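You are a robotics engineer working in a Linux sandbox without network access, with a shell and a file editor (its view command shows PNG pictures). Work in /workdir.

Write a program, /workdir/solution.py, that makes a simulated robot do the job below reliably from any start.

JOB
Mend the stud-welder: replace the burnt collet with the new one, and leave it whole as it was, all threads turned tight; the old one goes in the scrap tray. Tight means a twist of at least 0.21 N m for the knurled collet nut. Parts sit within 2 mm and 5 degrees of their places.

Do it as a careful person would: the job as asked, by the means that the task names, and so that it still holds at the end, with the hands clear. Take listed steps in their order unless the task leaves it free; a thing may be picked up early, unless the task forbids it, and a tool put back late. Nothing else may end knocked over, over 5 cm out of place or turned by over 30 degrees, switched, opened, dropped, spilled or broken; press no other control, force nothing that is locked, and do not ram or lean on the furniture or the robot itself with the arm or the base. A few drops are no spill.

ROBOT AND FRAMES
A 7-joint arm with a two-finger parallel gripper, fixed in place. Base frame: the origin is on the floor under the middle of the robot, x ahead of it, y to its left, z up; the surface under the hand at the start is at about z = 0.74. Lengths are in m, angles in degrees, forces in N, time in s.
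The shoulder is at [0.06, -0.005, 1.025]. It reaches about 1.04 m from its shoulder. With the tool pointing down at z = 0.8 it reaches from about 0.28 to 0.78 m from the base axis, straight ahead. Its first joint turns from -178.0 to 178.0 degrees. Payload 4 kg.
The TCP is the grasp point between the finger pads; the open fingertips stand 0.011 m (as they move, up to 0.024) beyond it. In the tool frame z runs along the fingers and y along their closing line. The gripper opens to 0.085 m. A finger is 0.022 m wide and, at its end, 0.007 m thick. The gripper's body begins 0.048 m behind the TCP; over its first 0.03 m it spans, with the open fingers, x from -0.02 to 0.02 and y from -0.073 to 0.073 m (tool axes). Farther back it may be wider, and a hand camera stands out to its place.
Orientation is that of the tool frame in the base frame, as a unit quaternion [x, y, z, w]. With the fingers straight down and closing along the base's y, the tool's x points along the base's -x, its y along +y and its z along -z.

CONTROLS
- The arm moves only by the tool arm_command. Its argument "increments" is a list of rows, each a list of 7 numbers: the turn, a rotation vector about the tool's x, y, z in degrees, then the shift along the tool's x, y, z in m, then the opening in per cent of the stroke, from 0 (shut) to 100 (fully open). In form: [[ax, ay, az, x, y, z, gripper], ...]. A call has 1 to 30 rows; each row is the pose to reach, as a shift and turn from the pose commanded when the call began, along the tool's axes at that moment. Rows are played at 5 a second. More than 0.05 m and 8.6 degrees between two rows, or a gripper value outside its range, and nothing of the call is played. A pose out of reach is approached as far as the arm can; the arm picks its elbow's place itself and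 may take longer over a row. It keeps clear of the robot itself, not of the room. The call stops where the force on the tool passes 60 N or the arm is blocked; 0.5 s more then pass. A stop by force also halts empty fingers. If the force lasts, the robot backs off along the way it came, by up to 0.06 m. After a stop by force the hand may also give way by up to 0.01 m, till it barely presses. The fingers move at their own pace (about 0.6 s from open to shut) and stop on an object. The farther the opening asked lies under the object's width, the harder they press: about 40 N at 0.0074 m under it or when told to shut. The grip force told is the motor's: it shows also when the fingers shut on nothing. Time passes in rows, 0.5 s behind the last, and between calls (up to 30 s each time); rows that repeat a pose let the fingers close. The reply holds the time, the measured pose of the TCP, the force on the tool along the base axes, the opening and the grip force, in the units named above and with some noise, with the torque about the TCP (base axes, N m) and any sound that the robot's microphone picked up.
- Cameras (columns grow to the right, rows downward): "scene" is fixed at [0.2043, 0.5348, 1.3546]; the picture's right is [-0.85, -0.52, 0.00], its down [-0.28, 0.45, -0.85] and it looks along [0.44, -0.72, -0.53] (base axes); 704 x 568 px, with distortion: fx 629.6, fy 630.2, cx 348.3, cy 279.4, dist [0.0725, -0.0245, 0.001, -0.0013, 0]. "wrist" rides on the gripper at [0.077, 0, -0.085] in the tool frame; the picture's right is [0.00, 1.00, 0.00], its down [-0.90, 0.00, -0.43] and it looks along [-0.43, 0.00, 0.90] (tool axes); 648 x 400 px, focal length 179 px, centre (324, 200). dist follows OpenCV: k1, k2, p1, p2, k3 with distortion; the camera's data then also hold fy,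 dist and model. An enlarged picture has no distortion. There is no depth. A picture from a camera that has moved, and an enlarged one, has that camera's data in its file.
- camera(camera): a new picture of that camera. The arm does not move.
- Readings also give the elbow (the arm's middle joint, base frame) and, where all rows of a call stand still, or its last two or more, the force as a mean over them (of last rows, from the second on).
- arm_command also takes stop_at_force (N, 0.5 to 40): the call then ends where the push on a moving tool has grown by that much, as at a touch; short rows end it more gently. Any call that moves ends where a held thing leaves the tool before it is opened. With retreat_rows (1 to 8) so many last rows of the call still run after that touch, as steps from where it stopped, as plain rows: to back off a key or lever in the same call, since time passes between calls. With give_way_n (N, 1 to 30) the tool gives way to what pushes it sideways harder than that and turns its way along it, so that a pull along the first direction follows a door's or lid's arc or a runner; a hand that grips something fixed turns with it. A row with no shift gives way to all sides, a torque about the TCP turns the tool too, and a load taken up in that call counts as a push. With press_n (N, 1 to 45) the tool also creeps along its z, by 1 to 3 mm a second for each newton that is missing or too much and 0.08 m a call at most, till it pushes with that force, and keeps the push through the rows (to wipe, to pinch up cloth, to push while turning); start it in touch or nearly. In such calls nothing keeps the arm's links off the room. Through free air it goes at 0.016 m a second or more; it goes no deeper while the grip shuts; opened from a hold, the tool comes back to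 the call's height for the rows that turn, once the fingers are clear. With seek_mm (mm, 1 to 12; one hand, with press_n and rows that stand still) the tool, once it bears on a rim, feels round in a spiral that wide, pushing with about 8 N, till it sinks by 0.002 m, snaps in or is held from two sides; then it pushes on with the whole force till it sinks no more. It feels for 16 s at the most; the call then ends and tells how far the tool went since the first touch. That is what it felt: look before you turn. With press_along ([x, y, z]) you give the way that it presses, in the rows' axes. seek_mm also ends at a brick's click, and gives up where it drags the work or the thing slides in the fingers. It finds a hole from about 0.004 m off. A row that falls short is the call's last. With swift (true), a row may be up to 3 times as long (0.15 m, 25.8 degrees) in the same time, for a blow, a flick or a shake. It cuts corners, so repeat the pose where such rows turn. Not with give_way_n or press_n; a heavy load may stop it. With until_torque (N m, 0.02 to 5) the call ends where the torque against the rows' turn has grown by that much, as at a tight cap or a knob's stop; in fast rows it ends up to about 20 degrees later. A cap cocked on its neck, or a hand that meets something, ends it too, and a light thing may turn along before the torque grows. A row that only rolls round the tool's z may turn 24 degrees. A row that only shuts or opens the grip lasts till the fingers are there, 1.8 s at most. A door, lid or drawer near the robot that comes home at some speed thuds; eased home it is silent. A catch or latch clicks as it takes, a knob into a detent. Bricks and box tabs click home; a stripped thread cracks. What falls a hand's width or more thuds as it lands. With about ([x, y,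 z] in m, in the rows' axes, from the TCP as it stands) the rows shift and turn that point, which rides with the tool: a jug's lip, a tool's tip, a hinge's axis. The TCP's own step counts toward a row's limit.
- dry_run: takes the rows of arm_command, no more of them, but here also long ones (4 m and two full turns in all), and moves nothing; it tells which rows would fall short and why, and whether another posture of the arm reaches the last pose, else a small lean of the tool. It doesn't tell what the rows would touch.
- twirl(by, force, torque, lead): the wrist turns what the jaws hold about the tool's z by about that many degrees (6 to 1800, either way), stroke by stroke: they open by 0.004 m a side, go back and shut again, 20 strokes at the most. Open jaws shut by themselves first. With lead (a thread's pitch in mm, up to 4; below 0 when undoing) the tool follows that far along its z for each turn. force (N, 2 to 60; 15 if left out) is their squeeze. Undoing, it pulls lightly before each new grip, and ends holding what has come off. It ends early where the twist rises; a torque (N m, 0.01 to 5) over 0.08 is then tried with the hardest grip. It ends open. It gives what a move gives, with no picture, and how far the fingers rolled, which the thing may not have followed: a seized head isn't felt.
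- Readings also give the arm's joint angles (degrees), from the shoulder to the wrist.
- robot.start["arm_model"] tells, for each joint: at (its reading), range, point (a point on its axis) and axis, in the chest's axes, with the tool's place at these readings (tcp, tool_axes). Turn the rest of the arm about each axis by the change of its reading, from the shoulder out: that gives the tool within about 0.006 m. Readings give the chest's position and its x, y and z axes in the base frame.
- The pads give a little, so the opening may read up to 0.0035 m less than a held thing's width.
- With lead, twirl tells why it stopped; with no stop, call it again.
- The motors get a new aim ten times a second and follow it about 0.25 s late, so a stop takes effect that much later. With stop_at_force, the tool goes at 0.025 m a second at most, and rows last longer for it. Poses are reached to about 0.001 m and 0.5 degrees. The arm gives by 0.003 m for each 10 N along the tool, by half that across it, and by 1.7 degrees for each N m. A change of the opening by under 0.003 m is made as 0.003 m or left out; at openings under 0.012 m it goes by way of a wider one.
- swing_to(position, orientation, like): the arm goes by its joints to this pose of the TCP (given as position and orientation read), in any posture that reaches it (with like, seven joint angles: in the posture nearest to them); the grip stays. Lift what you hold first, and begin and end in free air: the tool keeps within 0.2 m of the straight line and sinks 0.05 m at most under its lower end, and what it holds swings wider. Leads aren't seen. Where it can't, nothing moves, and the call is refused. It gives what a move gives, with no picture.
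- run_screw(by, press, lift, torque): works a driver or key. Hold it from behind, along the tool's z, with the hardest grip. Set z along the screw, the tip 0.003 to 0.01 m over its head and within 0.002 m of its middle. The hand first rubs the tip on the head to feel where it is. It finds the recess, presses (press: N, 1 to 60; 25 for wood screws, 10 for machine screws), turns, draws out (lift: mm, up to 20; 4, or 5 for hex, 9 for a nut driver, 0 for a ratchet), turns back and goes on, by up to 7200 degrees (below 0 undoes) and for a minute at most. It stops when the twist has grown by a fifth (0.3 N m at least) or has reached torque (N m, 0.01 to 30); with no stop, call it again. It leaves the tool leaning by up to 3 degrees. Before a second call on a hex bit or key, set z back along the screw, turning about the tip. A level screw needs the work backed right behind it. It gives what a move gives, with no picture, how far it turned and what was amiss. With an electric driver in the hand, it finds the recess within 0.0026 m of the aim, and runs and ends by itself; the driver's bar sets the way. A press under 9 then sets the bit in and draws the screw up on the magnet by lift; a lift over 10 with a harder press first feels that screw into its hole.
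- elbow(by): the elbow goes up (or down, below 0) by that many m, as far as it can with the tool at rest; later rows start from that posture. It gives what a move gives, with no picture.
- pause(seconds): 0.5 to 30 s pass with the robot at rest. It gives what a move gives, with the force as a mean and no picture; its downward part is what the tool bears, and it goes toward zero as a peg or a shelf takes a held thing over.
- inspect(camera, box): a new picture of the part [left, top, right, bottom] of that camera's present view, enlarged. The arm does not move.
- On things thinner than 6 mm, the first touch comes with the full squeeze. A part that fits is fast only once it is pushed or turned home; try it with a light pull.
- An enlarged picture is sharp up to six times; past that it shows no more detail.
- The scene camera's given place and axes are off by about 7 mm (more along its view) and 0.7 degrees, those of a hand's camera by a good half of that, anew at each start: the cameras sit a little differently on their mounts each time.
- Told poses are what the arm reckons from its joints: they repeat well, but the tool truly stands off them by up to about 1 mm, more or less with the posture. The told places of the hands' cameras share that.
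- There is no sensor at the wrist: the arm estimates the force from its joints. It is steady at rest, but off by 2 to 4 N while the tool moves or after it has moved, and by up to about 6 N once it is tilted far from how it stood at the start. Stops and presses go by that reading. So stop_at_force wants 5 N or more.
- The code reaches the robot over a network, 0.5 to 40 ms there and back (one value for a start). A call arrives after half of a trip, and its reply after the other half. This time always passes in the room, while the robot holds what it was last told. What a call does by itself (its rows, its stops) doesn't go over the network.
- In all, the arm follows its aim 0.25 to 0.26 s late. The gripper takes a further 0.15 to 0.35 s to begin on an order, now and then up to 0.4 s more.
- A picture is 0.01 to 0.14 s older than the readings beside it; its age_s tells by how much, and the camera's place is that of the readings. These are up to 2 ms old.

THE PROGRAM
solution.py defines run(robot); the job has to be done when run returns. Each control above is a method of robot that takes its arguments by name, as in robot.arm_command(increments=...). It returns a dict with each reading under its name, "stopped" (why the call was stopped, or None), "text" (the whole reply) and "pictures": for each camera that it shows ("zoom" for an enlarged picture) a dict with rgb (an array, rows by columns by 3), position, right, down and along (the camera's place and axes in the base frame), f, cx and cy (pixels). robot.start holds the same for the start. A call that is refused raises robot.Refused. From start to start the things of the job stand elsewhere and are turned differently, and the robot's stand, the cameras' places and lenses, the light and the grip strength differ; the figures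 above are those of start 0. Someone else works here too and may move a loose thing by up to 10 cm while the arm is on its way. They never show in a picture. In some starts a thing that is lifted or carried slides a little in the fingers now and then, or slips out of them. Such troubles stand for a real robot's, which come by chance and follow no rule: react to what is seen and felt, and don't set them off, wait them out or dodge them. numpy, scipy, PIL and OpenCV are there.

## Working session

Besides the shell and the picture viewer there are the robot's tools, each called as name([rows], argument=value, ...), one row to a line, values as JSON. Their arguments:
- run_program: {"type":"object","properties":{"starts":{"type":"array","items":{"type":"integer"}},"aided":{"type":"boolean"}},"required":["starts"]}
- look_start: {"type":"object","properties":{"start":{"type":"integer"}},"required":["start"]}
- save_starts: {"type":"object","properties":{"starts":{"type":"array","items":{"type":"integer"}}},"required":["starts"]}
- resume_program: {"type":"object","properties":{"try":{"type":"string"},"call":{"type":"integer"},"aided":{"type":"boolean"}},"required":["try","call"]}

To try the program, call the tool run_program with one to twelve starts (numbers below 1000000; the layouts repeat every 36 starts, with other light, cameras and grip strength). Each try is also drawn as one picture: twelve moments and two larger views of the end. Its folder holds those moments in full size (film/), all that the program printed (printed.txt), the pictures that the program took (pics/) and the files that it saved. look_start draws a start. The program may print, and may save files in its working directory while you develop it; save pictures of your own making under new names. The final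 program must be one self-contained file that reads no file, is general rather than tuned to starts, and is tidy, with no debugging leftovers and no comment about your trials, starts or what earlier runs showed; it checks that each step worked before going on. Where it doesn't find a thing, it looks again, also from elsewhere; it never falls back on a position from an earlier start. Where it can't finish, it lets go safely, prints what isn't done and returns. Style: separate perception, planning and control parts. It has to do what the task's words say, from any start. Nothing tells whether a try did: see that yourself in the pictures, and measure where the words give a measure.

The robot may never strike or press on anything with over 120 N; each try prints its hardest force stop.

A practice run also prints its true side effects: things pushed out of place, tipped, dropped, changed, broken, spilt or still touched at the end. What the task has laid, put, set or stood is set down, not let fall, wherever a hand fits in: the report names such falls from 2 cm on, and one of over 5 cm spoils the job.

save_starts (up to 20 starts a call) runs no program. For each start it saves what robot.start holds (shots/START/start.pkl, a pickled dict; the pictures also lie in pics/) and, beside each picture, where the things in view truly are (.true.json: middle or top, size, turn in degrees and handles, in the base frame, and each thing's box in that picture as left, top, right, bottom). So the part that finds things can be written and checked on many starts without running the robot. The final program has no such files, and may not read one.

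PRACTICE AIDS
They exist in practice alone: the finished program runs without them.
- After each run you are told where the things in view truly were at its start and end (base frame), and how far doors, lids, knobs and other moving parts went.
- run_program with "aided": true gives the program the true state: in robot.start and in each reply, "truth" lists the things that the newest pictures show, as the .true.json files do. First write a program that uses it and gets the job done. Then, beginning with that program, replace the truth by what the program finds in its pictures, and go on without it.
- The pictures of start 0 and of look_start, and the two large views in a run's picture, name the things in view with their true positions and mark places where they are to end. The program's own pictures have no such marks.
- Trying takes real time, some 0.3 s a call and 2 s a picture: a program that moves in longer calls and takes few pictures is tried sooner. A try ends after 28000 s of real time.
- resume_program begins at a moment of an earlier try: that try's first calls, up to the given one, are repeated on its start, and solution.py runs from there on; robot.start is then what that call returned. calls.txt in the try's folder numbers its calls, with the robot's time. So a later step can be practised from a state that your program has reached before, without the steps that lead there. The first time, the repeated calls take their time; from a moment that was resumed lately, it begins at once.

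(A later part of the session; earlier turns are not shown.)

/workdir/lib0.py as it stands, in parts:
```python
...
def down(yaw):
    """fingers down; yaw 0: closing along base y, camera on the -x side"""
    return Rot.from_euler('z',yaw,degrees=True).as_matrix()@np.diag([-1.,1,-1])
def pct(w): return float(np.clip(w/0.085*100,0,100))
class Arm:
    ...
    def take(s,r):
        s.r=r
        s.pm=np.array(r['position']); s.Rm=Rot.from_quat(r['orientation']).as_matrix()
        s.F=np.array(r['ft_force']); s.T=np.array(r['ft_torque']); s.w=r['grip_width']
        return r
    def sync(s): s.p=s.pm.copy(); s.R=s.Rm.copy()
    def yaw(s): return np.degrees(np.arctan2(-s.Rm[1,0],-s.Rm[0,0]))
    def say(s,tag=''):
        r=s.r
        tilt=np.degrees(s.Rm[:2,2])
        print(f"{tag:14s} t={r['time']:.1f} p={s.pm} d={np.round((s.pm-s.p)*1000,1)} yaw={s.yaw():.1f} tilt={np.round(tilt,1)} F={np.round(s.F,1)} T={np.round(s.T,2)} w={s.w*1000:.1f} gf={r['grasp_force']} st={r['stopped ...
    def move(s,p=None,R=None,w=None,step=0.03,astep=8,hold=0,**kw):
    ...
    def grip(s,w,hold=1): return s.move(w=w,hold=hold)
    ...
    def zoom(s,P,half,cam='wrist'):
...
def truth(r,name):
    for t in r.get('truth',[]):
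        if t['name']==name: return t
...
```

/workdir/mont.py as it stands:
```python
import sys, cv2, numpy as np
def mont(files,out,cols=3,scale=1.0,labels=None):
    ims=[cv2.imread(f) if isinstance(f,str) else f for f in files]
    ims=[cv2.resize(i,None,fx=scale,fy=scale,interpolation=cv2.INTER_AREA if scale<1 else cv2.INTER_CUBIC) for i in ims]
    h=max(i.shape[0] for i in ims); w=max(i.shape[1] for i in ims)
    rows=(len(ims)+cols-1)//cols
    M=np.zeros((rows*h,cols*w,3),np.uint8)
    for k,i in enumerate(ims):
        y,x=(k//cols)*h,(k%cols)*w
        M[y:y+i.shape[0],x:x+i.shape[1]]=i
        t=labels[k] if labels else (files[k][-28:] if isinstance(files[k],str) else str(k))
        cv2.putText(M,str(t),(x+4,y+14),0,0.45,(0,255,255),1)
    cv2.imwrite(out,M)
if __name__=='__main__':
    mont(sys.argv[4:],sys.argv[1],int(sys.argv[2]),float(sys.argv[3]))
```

run_program(starts=[0], aided=true)

```text
start 0: the program ran to its end; ended at 46 s after 29 calls; force stops 0; side effects: none; picture: runs/005_start0/film.png
truly, at the start (base frame, m): new collet middle [0.56, -0.008, 0.771], turned 169.0 degrees; white spatter guard middle [0.59, -0.23, 0.841], turned -90.0 degrees; knurled collet nut middle [0.59, -0.23, 0.835], turned -90.0 degrees; gun foot middle [0.59, -0.23, 0.876], turned -90.0 degrees; scrap top [0.59, 0.16, 0.744], turned -90.0 degrees
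truly, at the end (base frame, m): new collet middle [0.56, -0.008, 0.771], turned 169.0 degrees; white spatter guard middle [0.449, -0.22, 0.748], turned -90.0 degrees; knurled collet nut middle [0.59, -0.23, 0.835], turned -90.0 degrees; gun foot middle [0.45, -0.36, 0.754], turned -90.0 degrees; burnt collet middle [0.59, -0.23, 0.845], turned -90.0 degrees; scrap top [0.59, 0.16, 0.744], turned -90.0 degrees; scrap tray middle [0.59, 0.16, 0.752], turned -90.0 degrees; leaflet middle [0.92, 0.029, 0.873], turned -75.0 degrees
 -4.2] T=[-0.1   0.37  0.02] w=38.0 gf=38.8 st=None
foot down      t=17.1 p=[ 0.4501 -0.3603  0.7635] d=[0. 0. 0.] yaw=90.0 tilt=[-0.2  0. ] F=[0.7 1.1 0.3] T=[ 0.01  0.32 -0.02] w=38.0 gf=39.0 st=stopped in row 8: the force on the tool changed by as much as was asked; the commanded pose now lies on the row's line, as far along as the tool got
      new collet [0.56, -0.008, 0.771] 169.0 0
      white spatter guard [0.59, -0.23, 0.841] -90.0 0
      knurled collet nut [0.59, -0.23, 0.835] -90.0 0
      gun foot [0.45, -0.36, 0.754] -90.0 0
      burnt collet [0.59, -0.23, 0.845] -90.0 0
      scrap [0.59, 0.16, 0.744] -90.0 None
      leaflet [0.92, 0.029, 0.873] -75.0 0
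      scrap tray [0.59, 0.16, 0.752] -90.0 0
at guard       t=25.4 p=[ 0.5896 -0.23    0.8579] d=[-0.4  0.   0.4] yaw=90.0 tilt=[-0.1  0.1] F=[ 0.   1.2 -0.3] T=[-0.01  0.09  0.14] w=60.3 gf=0.0 st=None
grip           t=27.1 p=[ 0.5895 -0.23    0.8577] d=[-0.5  0.   0.2] yaw=90.0 tilt=[-0.1  0.1] F=[-0.2  1.1 -0.2] T=[0.02 0.05 0.13] w=40.0 gf=19.4 st=None
lift           t=28.7 p=[ 0.5902 -0.2299  0.8624] d=[0.2 0.1 0.4] yaw=90.0 tilt=[-0.2  0. ] F=[ 0.1  0.4 -0.8] T=[-0.05  0.21 -0.04] w=40.0 gf=20.0 st=None
lift           t=31.0 p=[ 0.5895 -0.2298  0.8806] d=[-0.5  0.2  0.6] yaw=90.0 tilt=[-0.2  0. ] F=[-0.1  0.1 -2.6] T=[ 0.1   0.08 -0.14] w=40.0 gf=19.5 st=None
lift           t=31.9 p=[ 0.5898 -0.2296  0.9304] d=[-0.2  0.4  0.4] yaw=90.0 tilt=[-0.2  0. ] F=[ 0.1  0.5 -3.2] T=[ 0.11  0.29 -0.16] w=40.0 gf=19.5 st=None
               t=35.1 p=[ 0.4496 -0.2194  0.7756] d=[-0.4  0.6  0.6] yaw=90.0 tilt=[-0.1  0.1] F=[-0.5  1.  -0.4] T=[ 0.01  0.16 -0.13] w=40.0 gf=18.9 st=None
guard down     t=37.3 p=[ 0.4506 -0.2199  0.7637] d=[0. 0. 0.] yaw=90.0 tilt=[0.2 0. ] F=[ 0.7  0.8 -1.1] T=[-0.06  0.22 -0.03] w=40.0 gf=19.2 st=stopped in row 9: the force on the tool changed by as much as was asked; the commanded pose now lies on the row's line, as far along as the tool got
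      new collet [0.56, -0.008, 0.771] 169.0 0
      white spatter guard [0.449, -0.22, 0.748] -90.0 0
      knurled collet nut [0.59, -0.23, 0.835] -90.0 0
      gun foot [0.45, -0.36, 0.754] -90.0 0
      burnt collet [0.59, -0.23, 0.845] -90.0 0
      scrap [0.59, 0.16, 0.744] -90.0 None
      leaflet [0.92, 0.029, 0.873] -75.0 0
      scrap tray [0.59, 0.16, 0.752] -90.0 0
at nut         t=45.7 p=[ 0.5891 -0.2294  0.8519] d=[-0.9  0.6 -0.1] yaw=90.0 tilt=[0.2 0. ] F=[-0.7  0.1 -2.3] T=[0.18 0.14 0.16] w=45.2 gf=0.1 st=None
```

```bash
cd /workdir; d=$(ls -d runs/*|tail -1); tail -3 $d/calls.txt; python3 mont.py v/a.png 3 0.8 $(ls $d/pics/*.png | tail -n +3)
```

```text
27 45.7 s arm_command
28 45.7 s inspect
29 45.7 s camera
```

View /workdir/v/a.png

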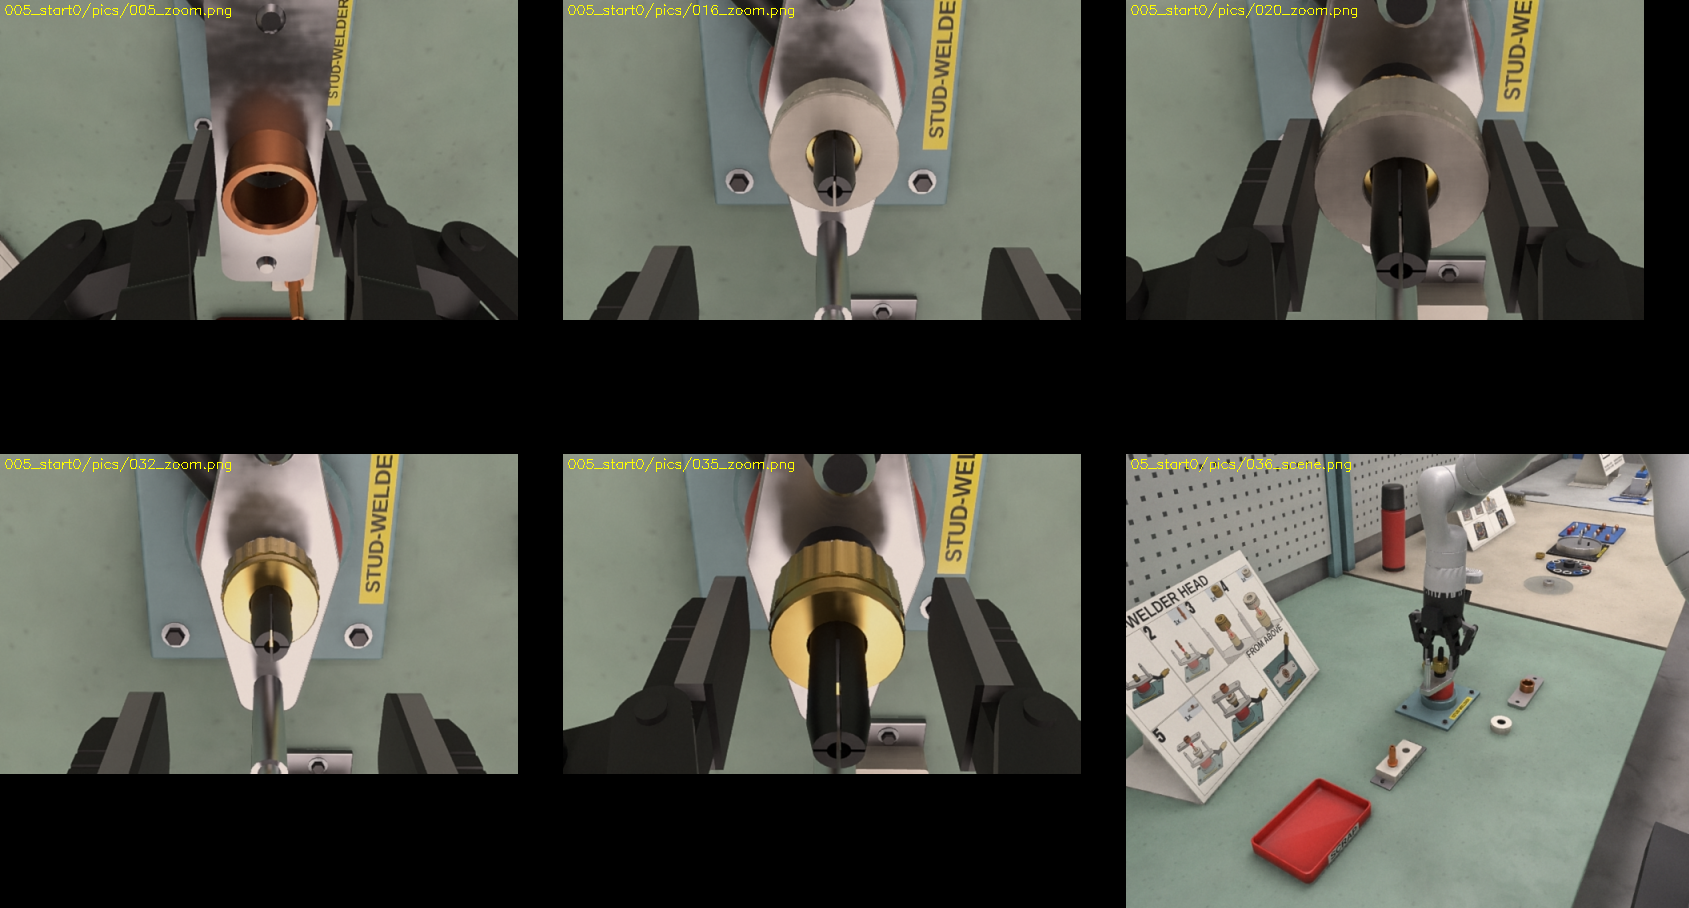

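```bash
cd /workdir; head -8 runs/005_start0/printed.txt; cat > e3.py <<'E'
def run(robot):
    a=Arm(robot)
    W=np.array([0.59,-0.23,0]); R=down(90)
    Z=lambda z:np.array([0,0,z])
    for i in range(5):
        r=a.take(robot.twirl(by=-360,force=30,lead=-1.5)); a.sync(); a.say('twirl')
        print([l for l in r['text'].split('\n') if l.split(':')[0] not in ('time','position','orientation','ft_force','ft_torque','grip_width','grasp_force','elbow','chest position','chest axes')])
        a.zoom(W+Z(0.84),0.04); print(truth(a.zr,'knurled collet nut'))
        if r['grasp_force']>5: break
    print(r.keys())
E
cat lib0.py e3.py > solution.py
```

```text
above          t=2.9 p=[ 0.5904 -0.23    0.9496] d=[ 0.4  0.  -0.4] yaw=90.2 tilt=[-0.4  0.2] F=[-1.1  1.9 -0.7] T=[-0.1  -0.09 -0.08] w=60.3 gf=0.0 st=None
at foot        t=6.0 p=[ 0.5903 -0.2302  0.8857] d=[ 0.3 -0.2 -0.3] yaw=90.0 tilt=[-0.2  0.1] F=[0.4 0.4 0.6] T=[ 0.11  0.26 -0.1 ] w=60.3 gf=0.0 st=None
grip           t=7.7 p=[ 0.5901 -0.2301  0.8857] d=[ 0.1 -0.1 -0.3] yaw=90.0 tilt=[-0.2  0. ] F=[ 0.8 -0.2  0.5] T=[ 0.34  0.36 -0.15] w=38.0 gf=38.9 st=None
lift           t=10.2 p=[ 0.59   -0.2305  0.9066] d=[ 0.  -0.5  0.6] yaw=90.0 tilt=[ 0.  -0.3] F=[ 0.   0.1 -2.7] T=[ 0.12  0.14 -0.2 ] w=38.0 gf=38.9 st=None
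lift           t=11.2 p=[ 0.5896 -0.2308  0.9501] d=[-0.4 -0.8  0.1] yaw=90.0 tilt=[-0.2  0. ] F=[ 0.2  0.6 -3.7] T=[ 0.16  0.11 -0.15] w=38.0 gf=38.7 st=None
               t=14.9 p=[ 0.4498 -0.3602  0.7745] d=[-0.2 -0.2 -0.5] yaw=90.0 tilt=[-0.1  0.1] F=[ 1.3  1.5 -4.2] T=[-0.1   0.37  0.02] w=38.0 gf=38.8 st=None
foot down      t=17.1 p=[ 0.4501 -0.3603  0.7635] d=[0. 0. 0.] yaw=90.0 tilt=[-0.2  0. ] F=[0.7 1.1 0.3] T=[ 0.01  0.32 -0.02] w=38.0 gf=39.0 st=stopped in row 8: the force on the tool changed by as much as was asked; the commanded pose now lies on the row's line, as far along as the tool got
      new collet [0.56, -0.008, 0.771] 169.0 0
```

resume_program(try="runs/005_start0", call=27, aided=true)

```text
start 0: the program ran to its end; ended at 246 s after 10 calls; force stops 0; side effects: none; picture: runs/006_start0/film.png
truly, at the start (base frame, m): new collet middle [0.56, -0.008, 0.771], turned 169.0 degrees; white spatter guard middle [0.59, -0.23, 0.841], turned -90.0 degrees; knurled collet nut middle [0.59, -0.23, 0.835], turned -90.0 degrees; gun foot middle [0.59, -0.23, 0.876], turned -90.0 degrees; scrap top [0.59, 0.16, 0.744], turned -90.0 degrees
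truly, at the end (base frame, m): new collet middle [0.56, -0.008, 0.771], turned 169.0 degrees; white spatter guard middle [0.449, -0.22, 0.748], turned -90.0 degrees; knurled collet nut middle [0.59, -0.23, 0.839], turned 172.0 degrees; gun foot middle [0.45, -0.36, 0.754], turned -90.0 degrees; burnt collet middle [0.59, -0.23, 0.845], turned -90.0 degrees; scrap top [0.59, 0.16, 0.744], turned -90.0 degrees; scrap tray middle [0.59, 0.16, 0.752], turned -90.0 degrees; leaflet middle [0.92, 0.029, 0.873], turned -75.0 degrees
twirl          t=74.4 p=[ 0.5901 -0.2306  0.8539] d=[0. 0. 0.] yaw=-90.2 tilt=[-0.1 -0.2] F=[ 0.8  1.7 -0.8] T=[-0.19  0.32 -0.03] w=48.1 gf=0.0 st=None
['mean force: [0.85, 1.69, -0.85]', 'joint angles: [-39.1, 50.4, -31.8, 72.2, 27.0, 64.7, 95.0]', 'fingers rolled: -360.0', 'strokes: 3']
{'name': 'knurled collet nut', 'centre': [0.59, -0.23, 0.836], 'size': [0.032, 0.032, 0.02], 'yaw': -90.0, 'tilt': 0, 'foot_top_z': [0.826, 0.846]}
twirl          t=113.0 p=[ 0.5897 -0.2292  0.8559] d=[0. 0. 0.] yaw=-90.1 tilt=[ 0.4 -0.7] F=[ 0.6  0.  -0.6] T=[ 0.22  0.12 -0.18] w=48.1 gf=0.0 st=None
['mean force: [0.58, 0.04, -0.56]', 'joint angles: [-36.8, 48.6, -26.9, 73.2, 23.1, 62.7, 97.3]', 'fingers rolled: -360.0', 'strokes: 3']
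{'name': 'knurled collet nut', 'centre': [0.59, -0.23, 0.838], 'size': [0.032, 0.032, 0.02], 'yaw': -90.0, 'tilt': 0, 'foot_top_z': [0.828, 0.848]}
twirl          t=151.3 p=[ 0.5897 -0.23    0.8575] d=[0. 0. 0.] yaw=-89.8 tilt=[ 1.2 -1.1] F=[ 0.   1.  -1.1] T=[ 0.07 -0.12  0.06] w=48.1 gf=0.1 st=None
['mean force: [-0.07, 1.03, -1.13]', 'joint angles: [-36.0, 47.5, -24.5, 74.3, 21.0, 61.1, 98.9]', 'fingers rolled: -360.0', 'strokes: 3']
{'name': 'knurled collet nut', 'centre': [0.59, -0.23, 0.839], 'size': [0.032, 0.032, 0.02], 'yaw': -90.0, 'tilt': 0, 'foot_top_z': [0.829, 0.849]}
twirl          t=199.0 p=[ 0.5894 -0.2292  0.8589] d=[0. 0. 0.] yaw=-90.8 tilt=[ 1.4 -1.1] F=[ 0.2 -1.2 -0.5] T=[ 0.54 -0.01 -0.08] w=48.1 gf=0.0 st=None
['mean force: [0.16, -1.21, -0.51]', 'joint angles: [-35.2, 46.9, -22.8, 74.7, 19.6, 60.4, 98.9]', 'fingers rolled: -360.0', 'strokes: 5']
{'name': 'knurled collet nut', 'centre': [0.59, -0.23, 0.839], 'size': [0.032, 0.032, 0.02], 'yaw': 172.0, 'tilt': 0, 'foot_top_z': [0.829, 0.849]}
twirl          t=245.9 p=[ 0.5899 -0.2277  0.8614] d=[0. 0. 0.] yaw=-92.0 tilt=[ 1.  -0.7] F=[ 1.3  1.6 -2.1] T=[ 0.01  0.04 -0.04] w=48.1 gf=0.1 st=None
['mean force: [1.28, 1.62, -2.06]', 'joint angles: [-34.6, 46.9, -22.0, 73.8, 18.4, 61.5, 98.5]', 'fingers rolled: -360.0', 'strokes: 4']
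{'name': 'knurled collet nut', 'centre': [0.59, -0.23, 0.839], 'size': [0.032, 0.032, 0.02], 'yaw': 172.0, 'tilt': 0, 'foot_top_z': [0.829, 0.849]}
dict_keys(['stopped', 'text', 'time', 'position', 'orientation', 'ft_force', 'mean force', 'ft_torque', 'grip_width', 'grasp_force', 'joint angles', 'elbow', 'chest position', 'chest axes', 'fingers rolled', 'strokes', 'truth', 'pictures'])
```

```bash
cd /workdir; d=$(ls -d runs/*|tail -1); cat $d/calls.txt | tail -11; python3 mont.py v/a.png 3 0.7 $(ls $d/pics/*zoom.png | tail -n 5) $d/film/07*
```

```text
27 45.7 s arm_command
28 74.4 s twirl
29 74.4 s inspect
30 113.0 s twirl
31 113.0 s inspect
32 151.3 s twirl
33 151.3 s inspect
34 199.0 s twirl
35 199.1 s inspect
36 245.9 s twirl
37 245.9 s inspect
```

View /workdir/v/a.png

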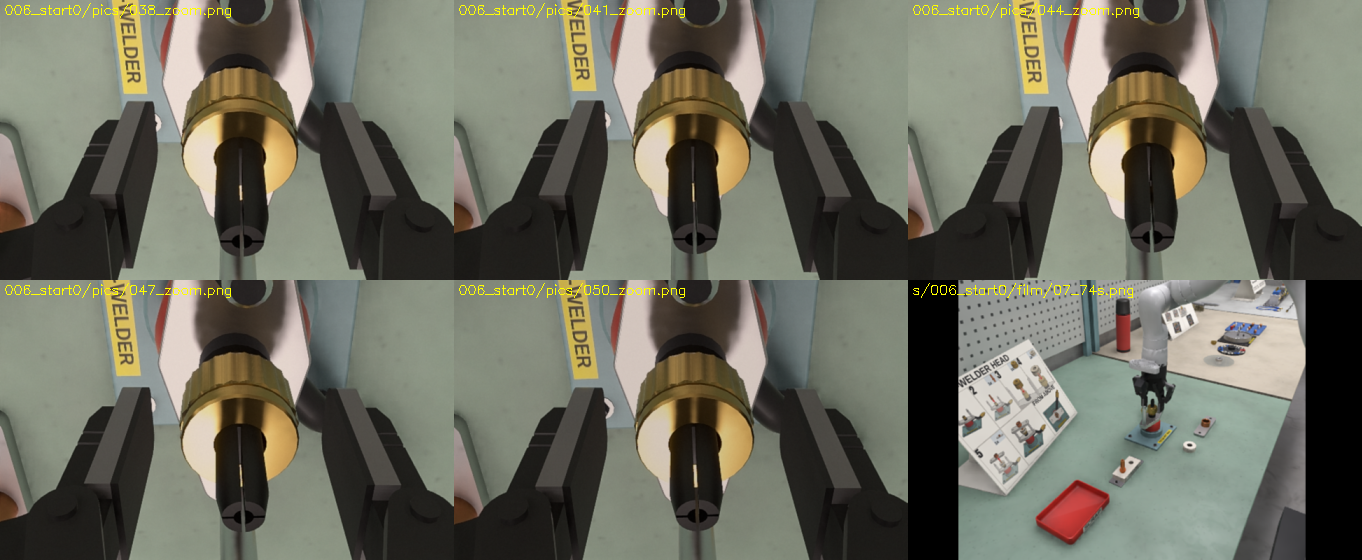

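```bash
cd /workdir; cat > e3.py <<'E'
def run(robot):
    a=Arm(robot)
    W=np.array([0.59,-0.23,0]); R=down(90)
    Z=lambda z:np.array([0,0,z])
    a.p=W+Z(0.852); a.R=R
    def nut():
        r=robot.inspect(camera='wrist',box=[274,200,374,300]); t=truth(r,'knurled collet nut'); return t['centre'],t['yaw'],t['tilt']
    a.move(R=down(40),w=0.040)
    a.grip(0.02,2); a.say('grip')
    for y in (41,42,43,44,46,50,55,60,70):
        a.move(R=down(y),hold=2); print(y,round(a.yaw(),1),a.T[2],a.F, nut() if y in (43,46,50,70) else '')
    a.move(W+Z(0.8524),down(140),astep=15); a.say(); print(nut())
    for i in range(12):
        a.grip(0.040,0); a.move(R=down(40),astep=20); a.grip(0.024,0)
        z=a.p[2]+0.0015*100/360
        a.move(W+Z(z),down(140),astep=15)
        F0=a.F.copy(); T0=a.T[2]
        a.move(W+Z(z+0.003),hold=1); print(i,'F',F0,a.F,'T',T0,'dz',round((a.pm[2]-z)*1000,1),a.w,nut())
        if a.F[2]-F0[2]>-4 and a.pm[2]-z>0.002: break
        a.move(W+Z(z))
E
cat lib0.py e3.py > solution.py
```

```text
(no output)
```

resume_program(try="runs/005_start0", call=27, aided=true)

```text
start 0: the program ran to its end; ended at 139 s after 86 calls; force stops 0; side effects: sg nut is still touched; picture: runs/007_start0/film.png
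truly, at the start (base frame, m): new collet middle [0.56, -0.008, 0.771], turned 169.0 degrees; white spatter guard middle [0.59, -0.23, 0.841], turned -90.0 degrees; knurled collet nut middle [0.59, -0.23, 0.835], turned -90.0 degrees; gun foot middle [0.59, -0.23, 0.876], turned -90.0 degrees; scrap top [0.59, 0.16, 0.744], turned -90.0 degrees
truly, at the end (base frame, m): new collet middle [0.56, -0.008, 0.771], turned 169.0 degrees; white spatter guard middle [0.449, -0.22, 0.748], turned -90.0 degrees; knurled collet nut middle [0.59, -0.23, 0.842], turned -74.0 degrees; gun foot middle [0.45, -0.36, 0.754], turned -90.0 degrees; burnt collet middle [0.59, -0.23, 0.845], turned -90.0 degrees; scrap top [0.59, 0.16, 0.744], turned -90.0 degrees; scrap tray middle [0.59, 0.16, 0.752], turned -90.0 degrees; leaflet middle [0.92, 0.029, 0.873], turned -75.0 degrees
grip           t=49.1 p=[ 0.5897 -0.2298  0.8522] d=[-0.3  0.2  0.2] yaw=40.0 tilt=[0.1 0. ] F=[ 1.7 -2.7 -0.6] T=[ 0.34  0.21 -0.37] w=31.7 gf=39.8 st=None
41 41.0 -0.26 [-1.4 -1.  -0.6] 
42 41.9 -0.26 [-0.5 -0.2 -1. ] 
43 42.9 -0.3 [-1.3  0.5 -1.2] ([0.59, -0.23, 0.835], -90.0, 0)
44 43.9 -0.26 [-1.2  0.9  0. ] 
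46 46.1 -0.31 [ 0.  -0.1 -0.7] ([0.59, -0.23, 0.835], -87.0, 0)
50 50.1 -0.1 [-0.1  0.3 -0.9] ([0.59, -0.23, 0.835], -83.0, 0)
55 54.9 -0.21 [ 0.5  0.  -1.6] 
60 60.0 -0.02 [-0.5  0.9 -0.7] 
70 70.0 -0.33 [ 0.4  0.  -2.7] ([0.59, -0.23, 0.835], -63.0, 0)
               t=60.9 p=[ 0.5898 -0.2298  0.8527] d=[-0.2  0.2  0.3] yaw=140.2 tilt=[ 0.1 -0.1] F=[1.7 2.9 0.8] T=[-0.05 -0.01 -0.05] w=31.2 gf=39.4 st=None
([0.59, -0.23, 0.835], 7.0, 0)
0 F [ 2.2  0.6 -0.5] [ 4.  -0.2 -5.3] T -0.06 dz 0.1 0.032 ([0.59, -0.23, 0.836], 107.0, 0)
1 F [ 0.6  3.9 -1.3] [ 1.5  3.6 -4.3] T -0.09 dz 0.6 0.0317 ([0.59, -0.23, 0.836], -152.0, 0)
2 F [ 3.3 -1.2 -1.6] [ 4.3 -1.6 -4.6] T -0.14 dz 0.6 0.0312 ([0.59, -0.23, 0.836], -54.0, 0)
3 F [ 1.1  1.8 -1.1] [ 2.7  1.8 -4.4] T 0.09 dz 0.4 0.032 ([0.59, -0.23, 0.837], 46.0, 0)
4 F [ 0.8  1.6 -2. ] [ 1.8  1.1 -4.9] T -0.17 dz 0.4 0.0317 ([0.59, -0.23, 0.837], 147.0, 0)
5 F [ 3.   0.3 -1.1] [ 4.6 -0.4 -5.7] T -0.12 dz -0.1 0.0312 ([0.59, -0.23, 0.838], -113.0, 0)
6 F [ 1.   0.4 -0.7] [ 2.7 -0.1 -5.6] T -0.02 dz -0.2 0.032 ([0.59, -0.23, 0.838], -14.0, 0)
7 F [ 1.4 -0.4 -1.4] [ 2.9 -1.1 -6. ] T -0.22 dz 0.2 0.0317 ([0.59, -0.23, 0.839], 86.0, 0)
8 F [ 2.8 -1.4 -1.5] [ 4.3 -2.  -6.1] T -0.25 dz 0.3 0.0307 ([0.59, -0.23, 0.839], -174.0, 0)
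9 F [ 0.6  1.5 -1.4] [-0.2  1.2 -2.8] T -0.09 dz 2.9 0.032 ([0.59, -0.23, 0.842], -74.0, 0)
```

```bash
cd /workdir; tail -2 runs/007_start0/calls.txt; cat > e4.py <<'E'
def run(robot):
    a=Arm(robot)
    W=np.array([0.59,-0.23,0]); R=down(90)
    Z=lambda z:np.array([0,0,z])
    a.g=pct(0.024)
    def tr(name):
        r=robot.inspect(camera='wrist',box=[224,150,424,350]); t=truth(r,name); return t and (t['centre'],t['yaw'],t['tilt'])
    a.move(W+Z(0.89),down(140),step=0.004); a.say('lift')
    a.move(W+Z(0.93),R,astep=15)
    P=np.array([0.45,-0.12,0])
    a.move(P+Z(0.93)); a.move(P+Z(0.775))
    a.move(P+Z(0.755),step=0.002,stop_at_force=6); a.say('nut down')
    a.grip(0.05); a.move(P+Z(0.93)); a.move(W+Z(0.93),w=0.03); a.zoom(W+Z(0.85),0.035)
    a.move(W+Z(0.872),step=0.02,stop_at_force=8)
    a.grip(0.0,1); a.say('grip old')
    a.move(W+Z(0.876),step=0.001);a.say('pull')
    a.move(W+Z(0.895),step=0.002);a.say('pull')
    a.move(W+Z(0.96)); a.zoom(a.pm+Z(-0.02),0.035)
    T=np.array([0.59,0.16,0])
    a.move(T+Z(0.96)); a.move(T+Z(0.81)); a.move(T+Z(0.78),step=0.002,stop_at_force=6); a.say('in tray')
    a.grip(0.04); a.move(T+Z(0.9)); print(tr('burnt collet'))
    a.move(W+Z(0.96)); a.move(W+Z(0.90)); a.zoom(W+Z(0.83),0.03)
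    a.move(W+Z(0.96))
    C=np.array([0.56,-0.008,0]); a.move(C+Z(0.96)); a.move(C+Z(0.84)); a.zoom(C+Z(0.78),0.035)
    a.move(C+Z(0.798),stop_at_force=8); a.grip(0.0,1); a.say('grip new')
    a.move(C+Z(0.83),step=0.004); a.move(C+Z(0.96)); a.zoom(a.pm+Z(-0.02),0.035)
    a.move(W+Z(0.96)); a.move(W+Z(0.895)); a.say(); print(tr('new collet'))
    a.move(W+Z(0.865),step=0.001,stop_at_force=8); a.say('insert'); print(tr('new collet'))
    a.grip(0.04); a.move(W+Z(0.93)); print(tr('new collet'))
    a.move(P+Z(0.93),w=0.05); a.move(P+Z(0.80)); a.zoom(P+Z(0.75),0.035); print(truth(a.zr,'knurled collet nut'))
E
cat lib0.py e4.py > solution.py
```

```text
112 138.6 s arm_command
113 138.6 s inspect
```

resume_program(try="runs/007_start0", call=113, aided=true)

```text
start 0: the program crashed; ended at 141 s after 2 calls; force stops 0; side effects: sg nut is still touched; picture: runs/008_start0/film.png
truly, at the start (base frame, m): new collet middle [0.56, -0.008, 0.771], turned 169.0 degrees; white spatter guard middle [0.59, -0.23, 0.841], turned -90.0 degrees; knurled collet nut middle [0.59, -0.23, 0.835], turned -90.0 degrees; gun foot middle [0.59, -0.23, 0.876], turned -90.0 degrees; scrap top [0.59, 0.16, 0.744], turned -90.0 degrees
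truly, at the end (base frame, m): new collet middle [0.56, -0.008, 0.771], turned 169.0 degrees; white spatter guard middle [0.449, -0.22, 0.748], turned -90.0 degrees; knurled collet nut middle [0.59, -0.23, 0.873], turned -74.0 degrees; gun foot middle [0.45, -0.36, 0.754], turned -90.0 degrees; burnt collet middle [0.59, -0.23, 0.845], turned -90.0 degrees; scrap top [0.59, 0.16, 0.744], turned -90.0 degrees; scrap tray middle [0.59, 0.16, 0.752], turned -90.0 degrees; leaflet middle [0.92, 0.029, 0.873], turned -75.0 degrees
lift           t=140.7 p=[ 0.5896 -0.2295  0.8897] d=[-0.4  0.5 -0.3] yaw=140.1 tilt=[ 0. -0.] F=[ 0.3  0.8 -3.3] T=[ 0.04  0.08 -0.17] w=32.0 gf=38.7 st=None
Traceback (most recent call last):
  File "solution.py", line 64, in run
    a.move(W+Z(0.93),R,astep=15)
    ~~~~~~^^^^^^^^^^^^^^^^^^^^^^
  File "solution.py", line 33, in move
    r=s.take(s.robot.arm_command(increments=[[float(v) for v in x] for x in rows],**kw))
             ~~~~~~~~~~~~~~~~~~~^^^^^^^^^^^^^^^^^^^^^^^^^^^^^^^^^^^^^^^^^^^^^^^^^^^^^^^
Refused: row 1 steps farther than a row can; nothing moved
```

```bash
cd /workdir; d=$(ls -d runs/*|tail -1); cat $d/calls.txt | tail -1; python3 mont.py v/a.png 4 0.7 $(ls $d/pics/*zoom.png | tail -n 10)
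```

```text
114 140.7 s arm_command
```

View /workdir/v/a.png

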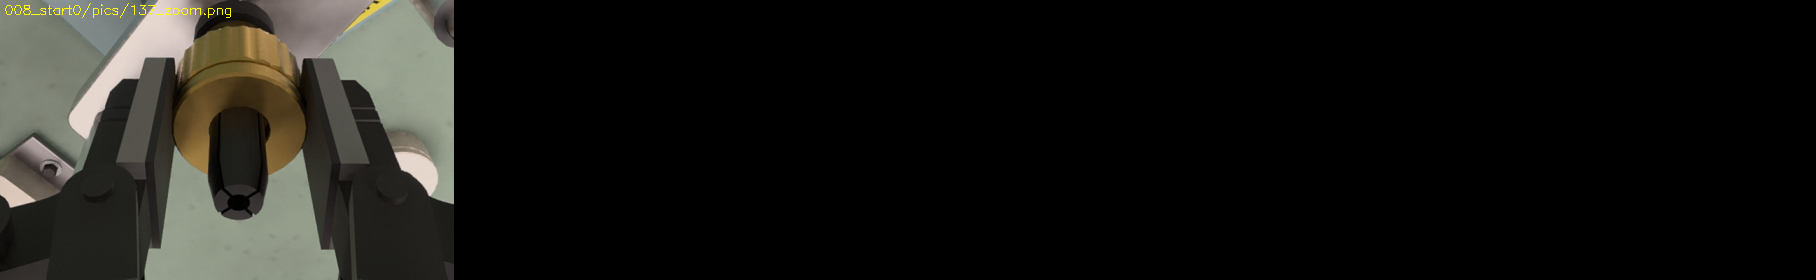

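```bash
cd /workdir; sed -i 's/a.move(W+Z(0.93),R,astep=15)/a.move(W+Z(0.93),R)/' e4.py; cat lib0.py e4.py > solution.py
```

```text
(no output)
```

resume_program(try="runs/007_start0", call=113, aided=true)

```text
start 0: the program ran to its end; ended at 205 s after 44 calls; force stops 0; side effects: none; picture: runs/009_start0/film.png
truly, at the start (base frame, m): new collet middle [0.56, -0.008, 0.771], turned 169.0 degrees; white spatter guard middle [0.59, -0.23, 0.841], turned -90.0 degrees; knurled collet nut middle [0.59, -0.23, 0.835], turned -90.0 degrees; gun foot middle [0.59, -0.23, 0.876], turned -90.0 degrees; scrap top [0.59, 0.16, 0.744], turned -90.0 degrees
truly, at the end (base frame, m): new collet middle [0.59, -0.23, 0.845], turned 169.0 degrees; white spatter guard middle [0.449, -0.22, 0.748], turned -90.0 degrees; knurled collet nut middle [0.451, -0.119, 0.75], turned -124.0 degrees; gun foot middle [0.45, -0.36, 0.754], turned -90.0 degrees; burnt collet middle [0.59, 0.159, 0.771], turned -90.0 degrees; scrap top [0.59, 0.16, 0.744], turned -90.0 degrees; scrap tray middle [0.59, 0.16, 0.752], turned -90.0 degrees
lift           t=140.7 p=[ 0.5898 -0.2295  0.8903] d=[-0.2  0.5  0.3] yaw=140.1 tilt=[ 0. -0.] F=[ 0.5  0.6 -3.2] T=[ 0.01  0.09 -0.22] w=32.0 gf=39.3 st=None
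nut down       t=148.2 p=[ 0.4505 -0.1192  0.7674] d=[0. 0. 0.] yaw=90.0 tilt=[0. 0.] F=[ 1.   1.1 -0.3] T=[ 0.11  0.2  -0.01] w=32.0 gf=38.9 st=stopped in row 7: the force on the tool changed by as much as was asked; the commanded pose now lies on the row's line, as far along as the tool got
grip old       t=159.5 p=[ 0.5895 -0.2299  0.872 ] d=[-0.5  0.1  0. ] yaw=90.1 tilt=[-0.   0.2] F=[ 0.4  2.5 -0.6] T=[ 0.13  0.04 -0.01] w=12.0 gf=39.9 st=None
pull           t=160.8 p=[ 0.5895 -0.2301  0.8746] d=[-0.5 -0.1 -1.4] yaw=90.0 tilt=[0.1 0.1] F=[ 2.2  2.7 -2.9] T=[-0.02  0.02 -0.09] w=12.0 gf=40.2 st=None
pull           t=163.3 p=[ 0.5889 -0.231   0.8954] d=[-1.1 -1.   0.4] yaw=90.0 tilt=[-0.2  0. ] F=[-0.5  1.9 -1.5] T=[-0.16  0.06 -0.14] w=12.0 gf=39.4 st=None
in tray        t=171.4 p=[0.5899 0.1594 0.7979] d=[0. 0. 0.] yaw=90.0 tilt=[-0.2  0. ] F=[-1.5  0.2 -0.5] T=[ 0.13 -0.22 -0.11] w=12.0 gf=39.8 st=stopped in row 9: the force on the tool changed by as much as was asked; the commanded pose now lies on the row's line, as far along as the tool got
([0.59, 0.159, 0.771], -90.0, 0)
grip new       t=186.3 p=[ 0.5593 -0.0084  0.7979] d=[-0.7 -0.4 -0.1] yaw=90.0 tilt=[-0.2  0. ] F=[ 0.   0.4 -0.3] T=[ 0.03  0.   -0.05] w=11.7 gf=40.0 st=None
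               t=193.3 p=[ 0.589  -0.2305  0.895 ] d=[-1.  -0.5  0. ] yaw=90.0 tilt=[-0.1 -0.1] F=[ 0.9  1.4 -0.4] T=[-0.09  0.27 -0.16] w=11.7 gf=39.8 st=None
([0.589, -0.23, 0.868], 169.0, 0)
insert         t=199.8 p=[ 0.5894 -0.2301  0.8719] d=[0. 0. 0.] yaw=90.0 tilt=[-0.1 -0.1] F=[ 0.5 -1.3  0.6] T=[ 0.39 -0.03 -0.04] w=11.7 gf=40.3 st=stopped in row 30: the force on the tool changed by as much as was asked; the commanded pose now lies on the row's line, as far along as the tool got
([0.59, -0.23, 0.845], 169.0, 0)
([0.59, -0.23, 0.845], 169.0, 0)
{'name': 'knurled collet nut', 'centre': [0.451, -0.119, 0.75], 'size': [0.032, 0.032, 0.02], 'yaw': -124.0, 'tilt': 0, 'foot_top_z': [0.74, 0.76]}
```

```bash
cd /workdir; d=$(ls -d runs/*|tail -1); cat $d/calls.txt | tail -1; python3 mont.py v/a.png 4 0.7 $(ls $d/pics/*zoom.png | tail -n 10)
```

```text
157 205.4 s inspect
```

View /workdir/v/a.png

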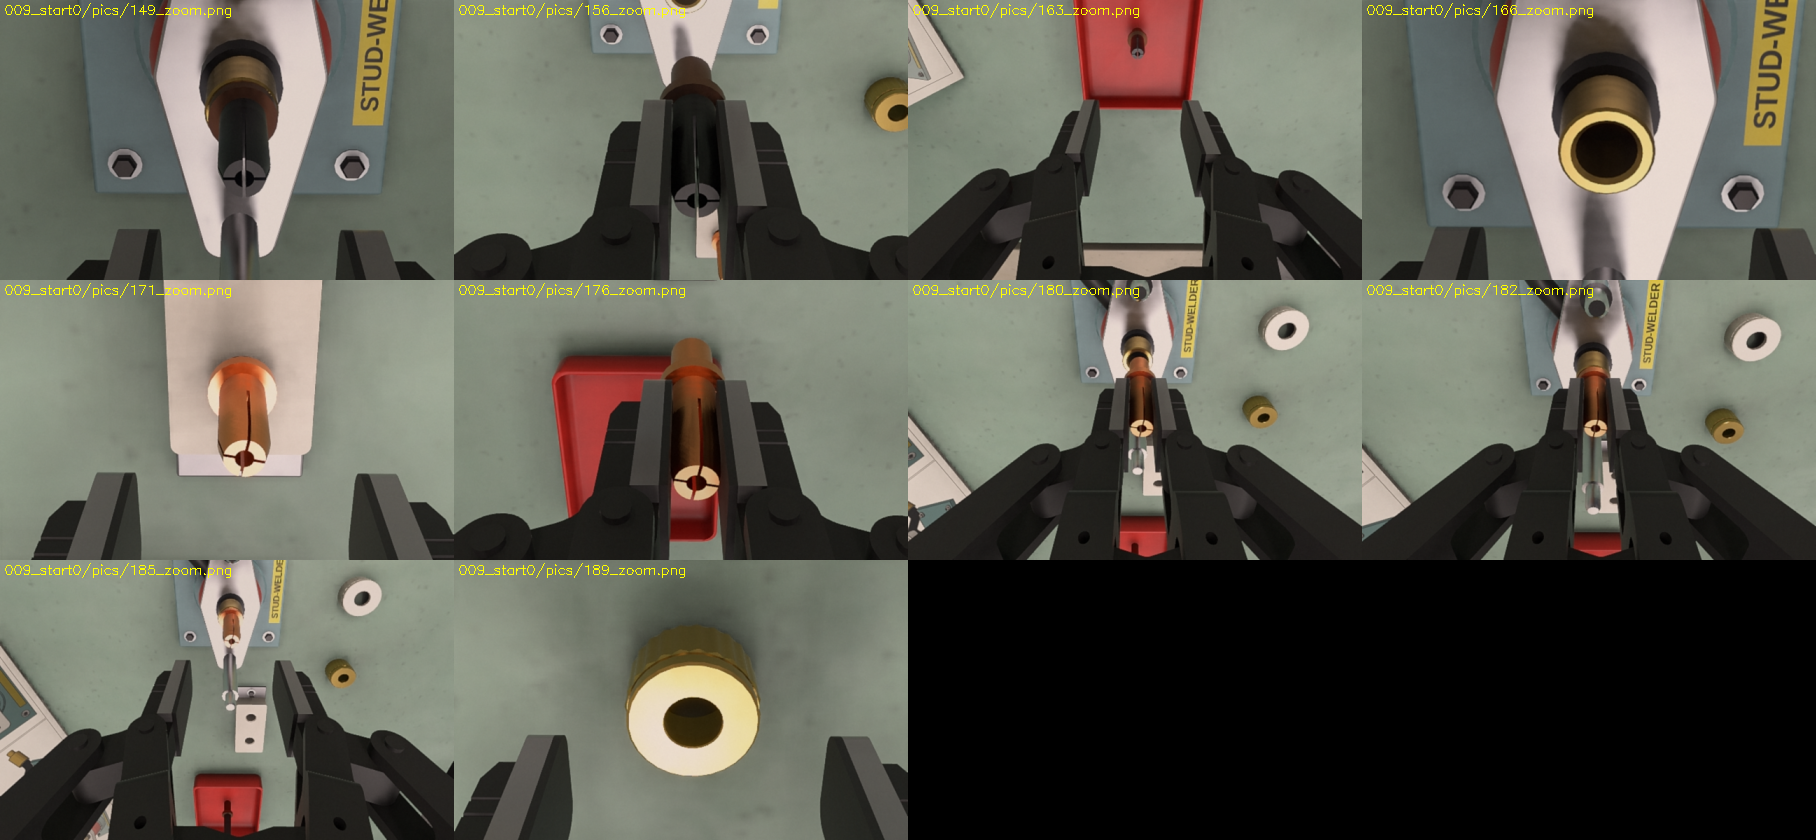

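```bash
cd /workdir; cat > e5.py <<'E'
def run(robot):
    a=Arm(robot)
    W=np.array([0.59,-0.23,0]); R=down(90); a.R=R
    Z=lambda z:np.array([0,0,z])
    def tr(name='knurled collet nut'):
        r=robot.inspect(camera='wrist',box=[274,200,374,300]); t=truth(r,name); return t and (t['centre'],t['yaw'],t['tilt'])
    P=np.array([0.451,-0.119,0])
    a.move(P+Z(0.767),stop_at_force=8); a.grip(0.024,1)
    a.move(P+Z(0.93)); a.move(W+Z(0.93),down(140)); a.move(W+Z(0.905)); a.say()
    a.move(W+Z(0.85),step=0.002,stop_at_force=6); a.say('on thread'); print(tr())
    z=a.p[2]
    for i in range(10):
        z-=0.0015*100/360
        a.move(W+Z(z),down(40),astep=8); F=a.F.copy(); T=a.T[2]
        print(i,F,T,round(a.pm[2],4),tr())
        a.grip(0.040,0); a.move(R=down(140),astep=20); a.grip(0.024,0)
    for y in list(range(130,70,-10)):
        a.move(R=down(y),hold=2); print(y,round(a.yaw(),1),a.T[2],a.F, tr(), a.r['text'].count('sound'))
E
cat lib0.py e5.py > solution.py
```

```text
(no output)
```

resume_program(try="runs/009_start0", call=157, aided=true)

```text
start 0: the program ran to its end; ended at 308 s after 69 calls; force stops 0; side effects: sg nut is still touched; picture: runs/010_start0/film.png
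truly, at the start (base frame, m): new collet middle [0.56, -0.008, 0.771], turned 169.0 degrees; white spatter guard middle [0.59, -0.23, 0.841], turned -90.0 degrees; knurled collet nut middle [0.59, -0.23, 0.835], turned -90.0 degrees; gun foot middle [0.59, -0.23, 0.876], turned -90.0 degrees; scrap top [0.59, 0.16, 0.744], turned -90.0 degrees
truly, at the end (base frame, m): new collet middle [0.59, -0.23, 0.845], turned 169.0 degrees; white spatter guard middle [0.449, -0.22, 0.748], turned -90.0 degrees; knurled collet nut middle [0.59, -0.23, 0.835], turned -57.0 degrees; gun foot middle [0.45, -0.36, 0.754], turned -90.0 degrees; burnt collet middle [0.59, 0.159, 0.771], turned -79.0 degrees; scrap top [0.59, 0.16, 0.744], turned -90.0 degrees; scrap tray middle [0.59, 0.16, 0.752], turned -90.0 degrees; leaflet middle [0.92, 0.029, 0.873], turned -75.0 degrees
               t=214.2 p=[ 0.5905 -0.2304  0.9059] d=[ 0.5 -0.4  0.9] yaw=139.9 tilt=[0.3 0. ] F=[-0.3  0.4 -2.6] T=[ 0.02 -0.02 -0.09] w=32.0 gf=39.2 st=None
on thread      t=220.4 p=[ 0.5901 -0.2302  0.8565] d=[0. 0. 0.] yaw=139.9 tilt=[ 0.1 -0. ] F=[ 0.   1.3 -1.4] T=[-0.1   0.07  0.03] w=32.0 gf=39.0 st=stopped in row 28: the force on the tool changed by as much as was asked; the commanded pose now lies on the row's line, as far along as the tool got
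([0.59, -0.23, 0.839], -75.0, 0)
0 [-2.1  0.3 -0.8] 0.17 0.8561 ([0.59, -0.23, 0.839], -175.0, 0)
1 [-2.4  0.4  0.8] -0.16 0.8551 ([0.59, -0.23, 0.839], 85.0, 0)
2 [-2.7 -0.6  0.6] -0.03 0.8552 ([0.59, -0.23, 0.838], -16.0, 0)
3 [-1.6  1.7 -0.4] -0.1 0.8548 ([0.59, -0.23, 0.838], -116.0, 0)
4 [-3.8  0.3 -0.3] 0.02 0.8547 ([0.59, -0.23, 0.837], 143.0, 0)
5 [-2.3  1.3  0.5] -0.12 0.8544 ([0.59, -0.23, 0.837], 44.0, 0)
6 [-1.7 -0.3 -0.6] -0.2 0.8535 ([0.59, -0.23, 0.836], -57.0, 0)
7 [-0.6  1.9 -1. ] 0.0 0.8529 ([0.59, -0.23, 0.836], -157.0, 0)
8 [-2.9  0.8 -0.2] -0.02 0.853 ([0.59, -0.23, 0.836], 103.0, 0)
9 [-0.3  1.3 -0.5] 0.0 0.8528 ([0.59, -0.23, 0.835], 2.0, 0)
130 130.1 -0.04 [0.9 0.2 1.9] ([0.59, -0.23, 0.835], -7.0, 0) 0
120 120.3 -0.01 [-1.4 -0.5  1.9] ([0.59, -0.23, 0.835], -17.0, 0) 0
110 110.1 -0.19 [-0.6  1.7 -0.4] ([0.59, -0.23, 0.835], -27.0, 0) 0
100 100.2 -0.09 [ 1.5  1.8 -0.7] ([0.59, -0.23, 0.835], -37.0, 0) 0
90 89.8 0.02 [-1.5  0.8 -1.2] ([0.59, -0.23, 0.835], -47.0, 0) 0
80 80.0 -0.18 [-1.4  0.3 -1.3] ([0.59, -0.23, 0.835], -57.0, 0) 0
```

```bash
cd /workdir; tail -1 runs/010_start0/calls.txt; cat > e6.py <<'E'
def run(robot):
    a=Arm(robot)
    W=np.array([0.59,-0.23,0]); a.R=down(80); a.g=pct(0.024)
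    Z=lambda z:np.array([0,0,z])
    def tr(name='knurled collet nut'):
        r=robot.inspect(camera='wrist',box=[274,200,374,300]); t=truth(r,name); return t and (t['centre'],t['yaw'],t['tilt'])
    for y in [75,70,65,60,55,52,49,46,43,40,37,34,31,28,25]:
        r=a.move(R=down(y),hold=2); print(y,round(a.yaw(),1),a.T[2],a.F, tr(), a.w, [k for k in r if 'sound' in k or 'hear' in k], r['stopped'])
E
cat lib0.py e6.py > solution.py
```

```text
226 308.0 s inspect
```

resume_program(try="runs/010_start0", call=226, aided=true)

```text
start 0: the program ran to its end; ended at 326 s after 30 calls; force stops 0; side effects: sg nut is still touched; picture: runs/011_start0/film.png
truly, at the start (base frame, m): new collet middle [0.56, -0.008, 0.771], turned 169.0 degrees; white spatter guard middle [0.59, -0.23, 0.841], turned -90.0 degrees; knurled collet nut middle [0.59, -0.23, 0.835], turned -90.0 degrees; gun foot middle [0.59, -0.23, 0.876], turned -90.0 degrees; scrap top [0.59, 0.16, 0.744], turned -90.0 degrees
truly, at the end (base frame, m): new collet middle [0.59, -0.23, 0.845], turned 167.0 degrees; white spatter guard middle [0.449, -0.22, 0.748], turned -90.0 degrees; knurled collet nut middle [0.59, -0.23, 0.835], turned -95.0 degrees; gun foot middle [0.45, -0.36, 0.754], turned -90.0 degrees; burnt collet middle [0.59, 0.159, 0.771], turned -79.0 degrees; scrap top [0.59, 0.16, 0.744], turned -90.0 degrees; scrap tray middle [0.59, 0.16, 0.752], turned -90.0 degrees; leaflet middle [0.92, 0.029, 0.873], turned -75.0 degrees
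75 75.0 -0.05 [-4.2  0.2  0.2] ([0.59, -0.23, 0.835], -62.0, 0) 0.0312 [] None
70 70.0 -0.01 [-2.9  1.1 -1.4] ([0.59, -0.23, 0.835], -67.0, 0) 0.0312 [] None
65 65.0 -0.03 [-2.2  0.2 -1. ] ([0.59, -0.23, 0.835], -72.0, 0) 0.0312 [] None
60 60.3 -0.09 [-3.2  1.2 -1.1] ([0.59, -0.23, 0.835], -76.0, 0) 0.0312 [] None
55 55.0 -0.02 [-3.8 -0.2 -0.4] ([0.59, -0.23, 0.835], -81.0, 0) 0.0312 [] None
52 52.2 0.05 [-3.6 -0.6 -0.4] ([0.59, -0.23, 0.835], -83.0, 0) 0.0307 [] None
49 49.3 0.05 [-2.9  1.9  1.1] ([0.59, -0.23, 0.835], -86.0, 0) 0.0307 [] None
46 46.6 0.16 [-3.2  2.6  1.9] ([0.59, -0.23, 0.835], -88.0, 0) 0.0307 [] None
43 43.5 0.18 [-2.7  2.9  1.8] ([0.59, -0.23, 0.835], -90.0, 0) 0.0312 [] None
40 40.9 0.3 [-2.7  3.4  1.7] ([0.59, -0.23, 0.835], -92.0, 0) 0.0312 [] None
37 37.8 0.29 [-1.6  3.4  1.2] ([0.59, -0.23, 0.835], -94.0, 0) 0.0312 [] None
34 34.8 0.13 [-1.5  3.7 -0.1] ([0.59, -0.23, 0.835], -94.0, 0) 0.0317 [] None
31 31.8 0.17 [-1.4  4.2  0.5] ([0.59, -0.23, 0.835], -94.0, 0) 0.0317 [] None
28 28.7 0.08 [-1.1  3.5  0. ] ([0.59, -0.23, 0.835], -95.0, 0) 0.032 [] None
25 25.7 0.1 [ 0.2  4.1 -0.9] ([0.59, -0.23, 0.835], -95.0, 0) 0.032 [] None
```

```bash
cd /workdir; cat > e6.py <<'E'
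def run(robot):
    a=Arm(robot)
    W=np.array([0.59,-0.23,0]); a.R=down(80); a.g=pct(0.024)
    Z=lambda z:np.array([0,0,z])
    def tr(name='knurled collet nut'):
        r=robot.inspect(camera='wrist',box=[274,200,374,300]); t=truth(r,name); return t and (t['centre'],t['yaw'],t['tilt'])
    a.grip(0.04,0); a.move(R=down(130),astep=20)
    for tq in (0.1,0.21,0.3,0.4,0.6,1.0,2.0):
        r=a.take(robot.twirl(by=60,force=20,torque=tq,lead=1.5)); a.sync(); a.say('twirl %g'%tq)
        print([l for l in r['text'].split('\n') if l.split(':')[0] not in ('time','position','orientation','ft_force','ft_torque','grip_width','grasp_force','elbow','chest position','chest axes','mean force','joint angles')],tr())
        a.move(W+Z(0.8525),down(130),w=0.04)
E
cat lib0.py e6.py > solution.py
```

```text
(no output)
```

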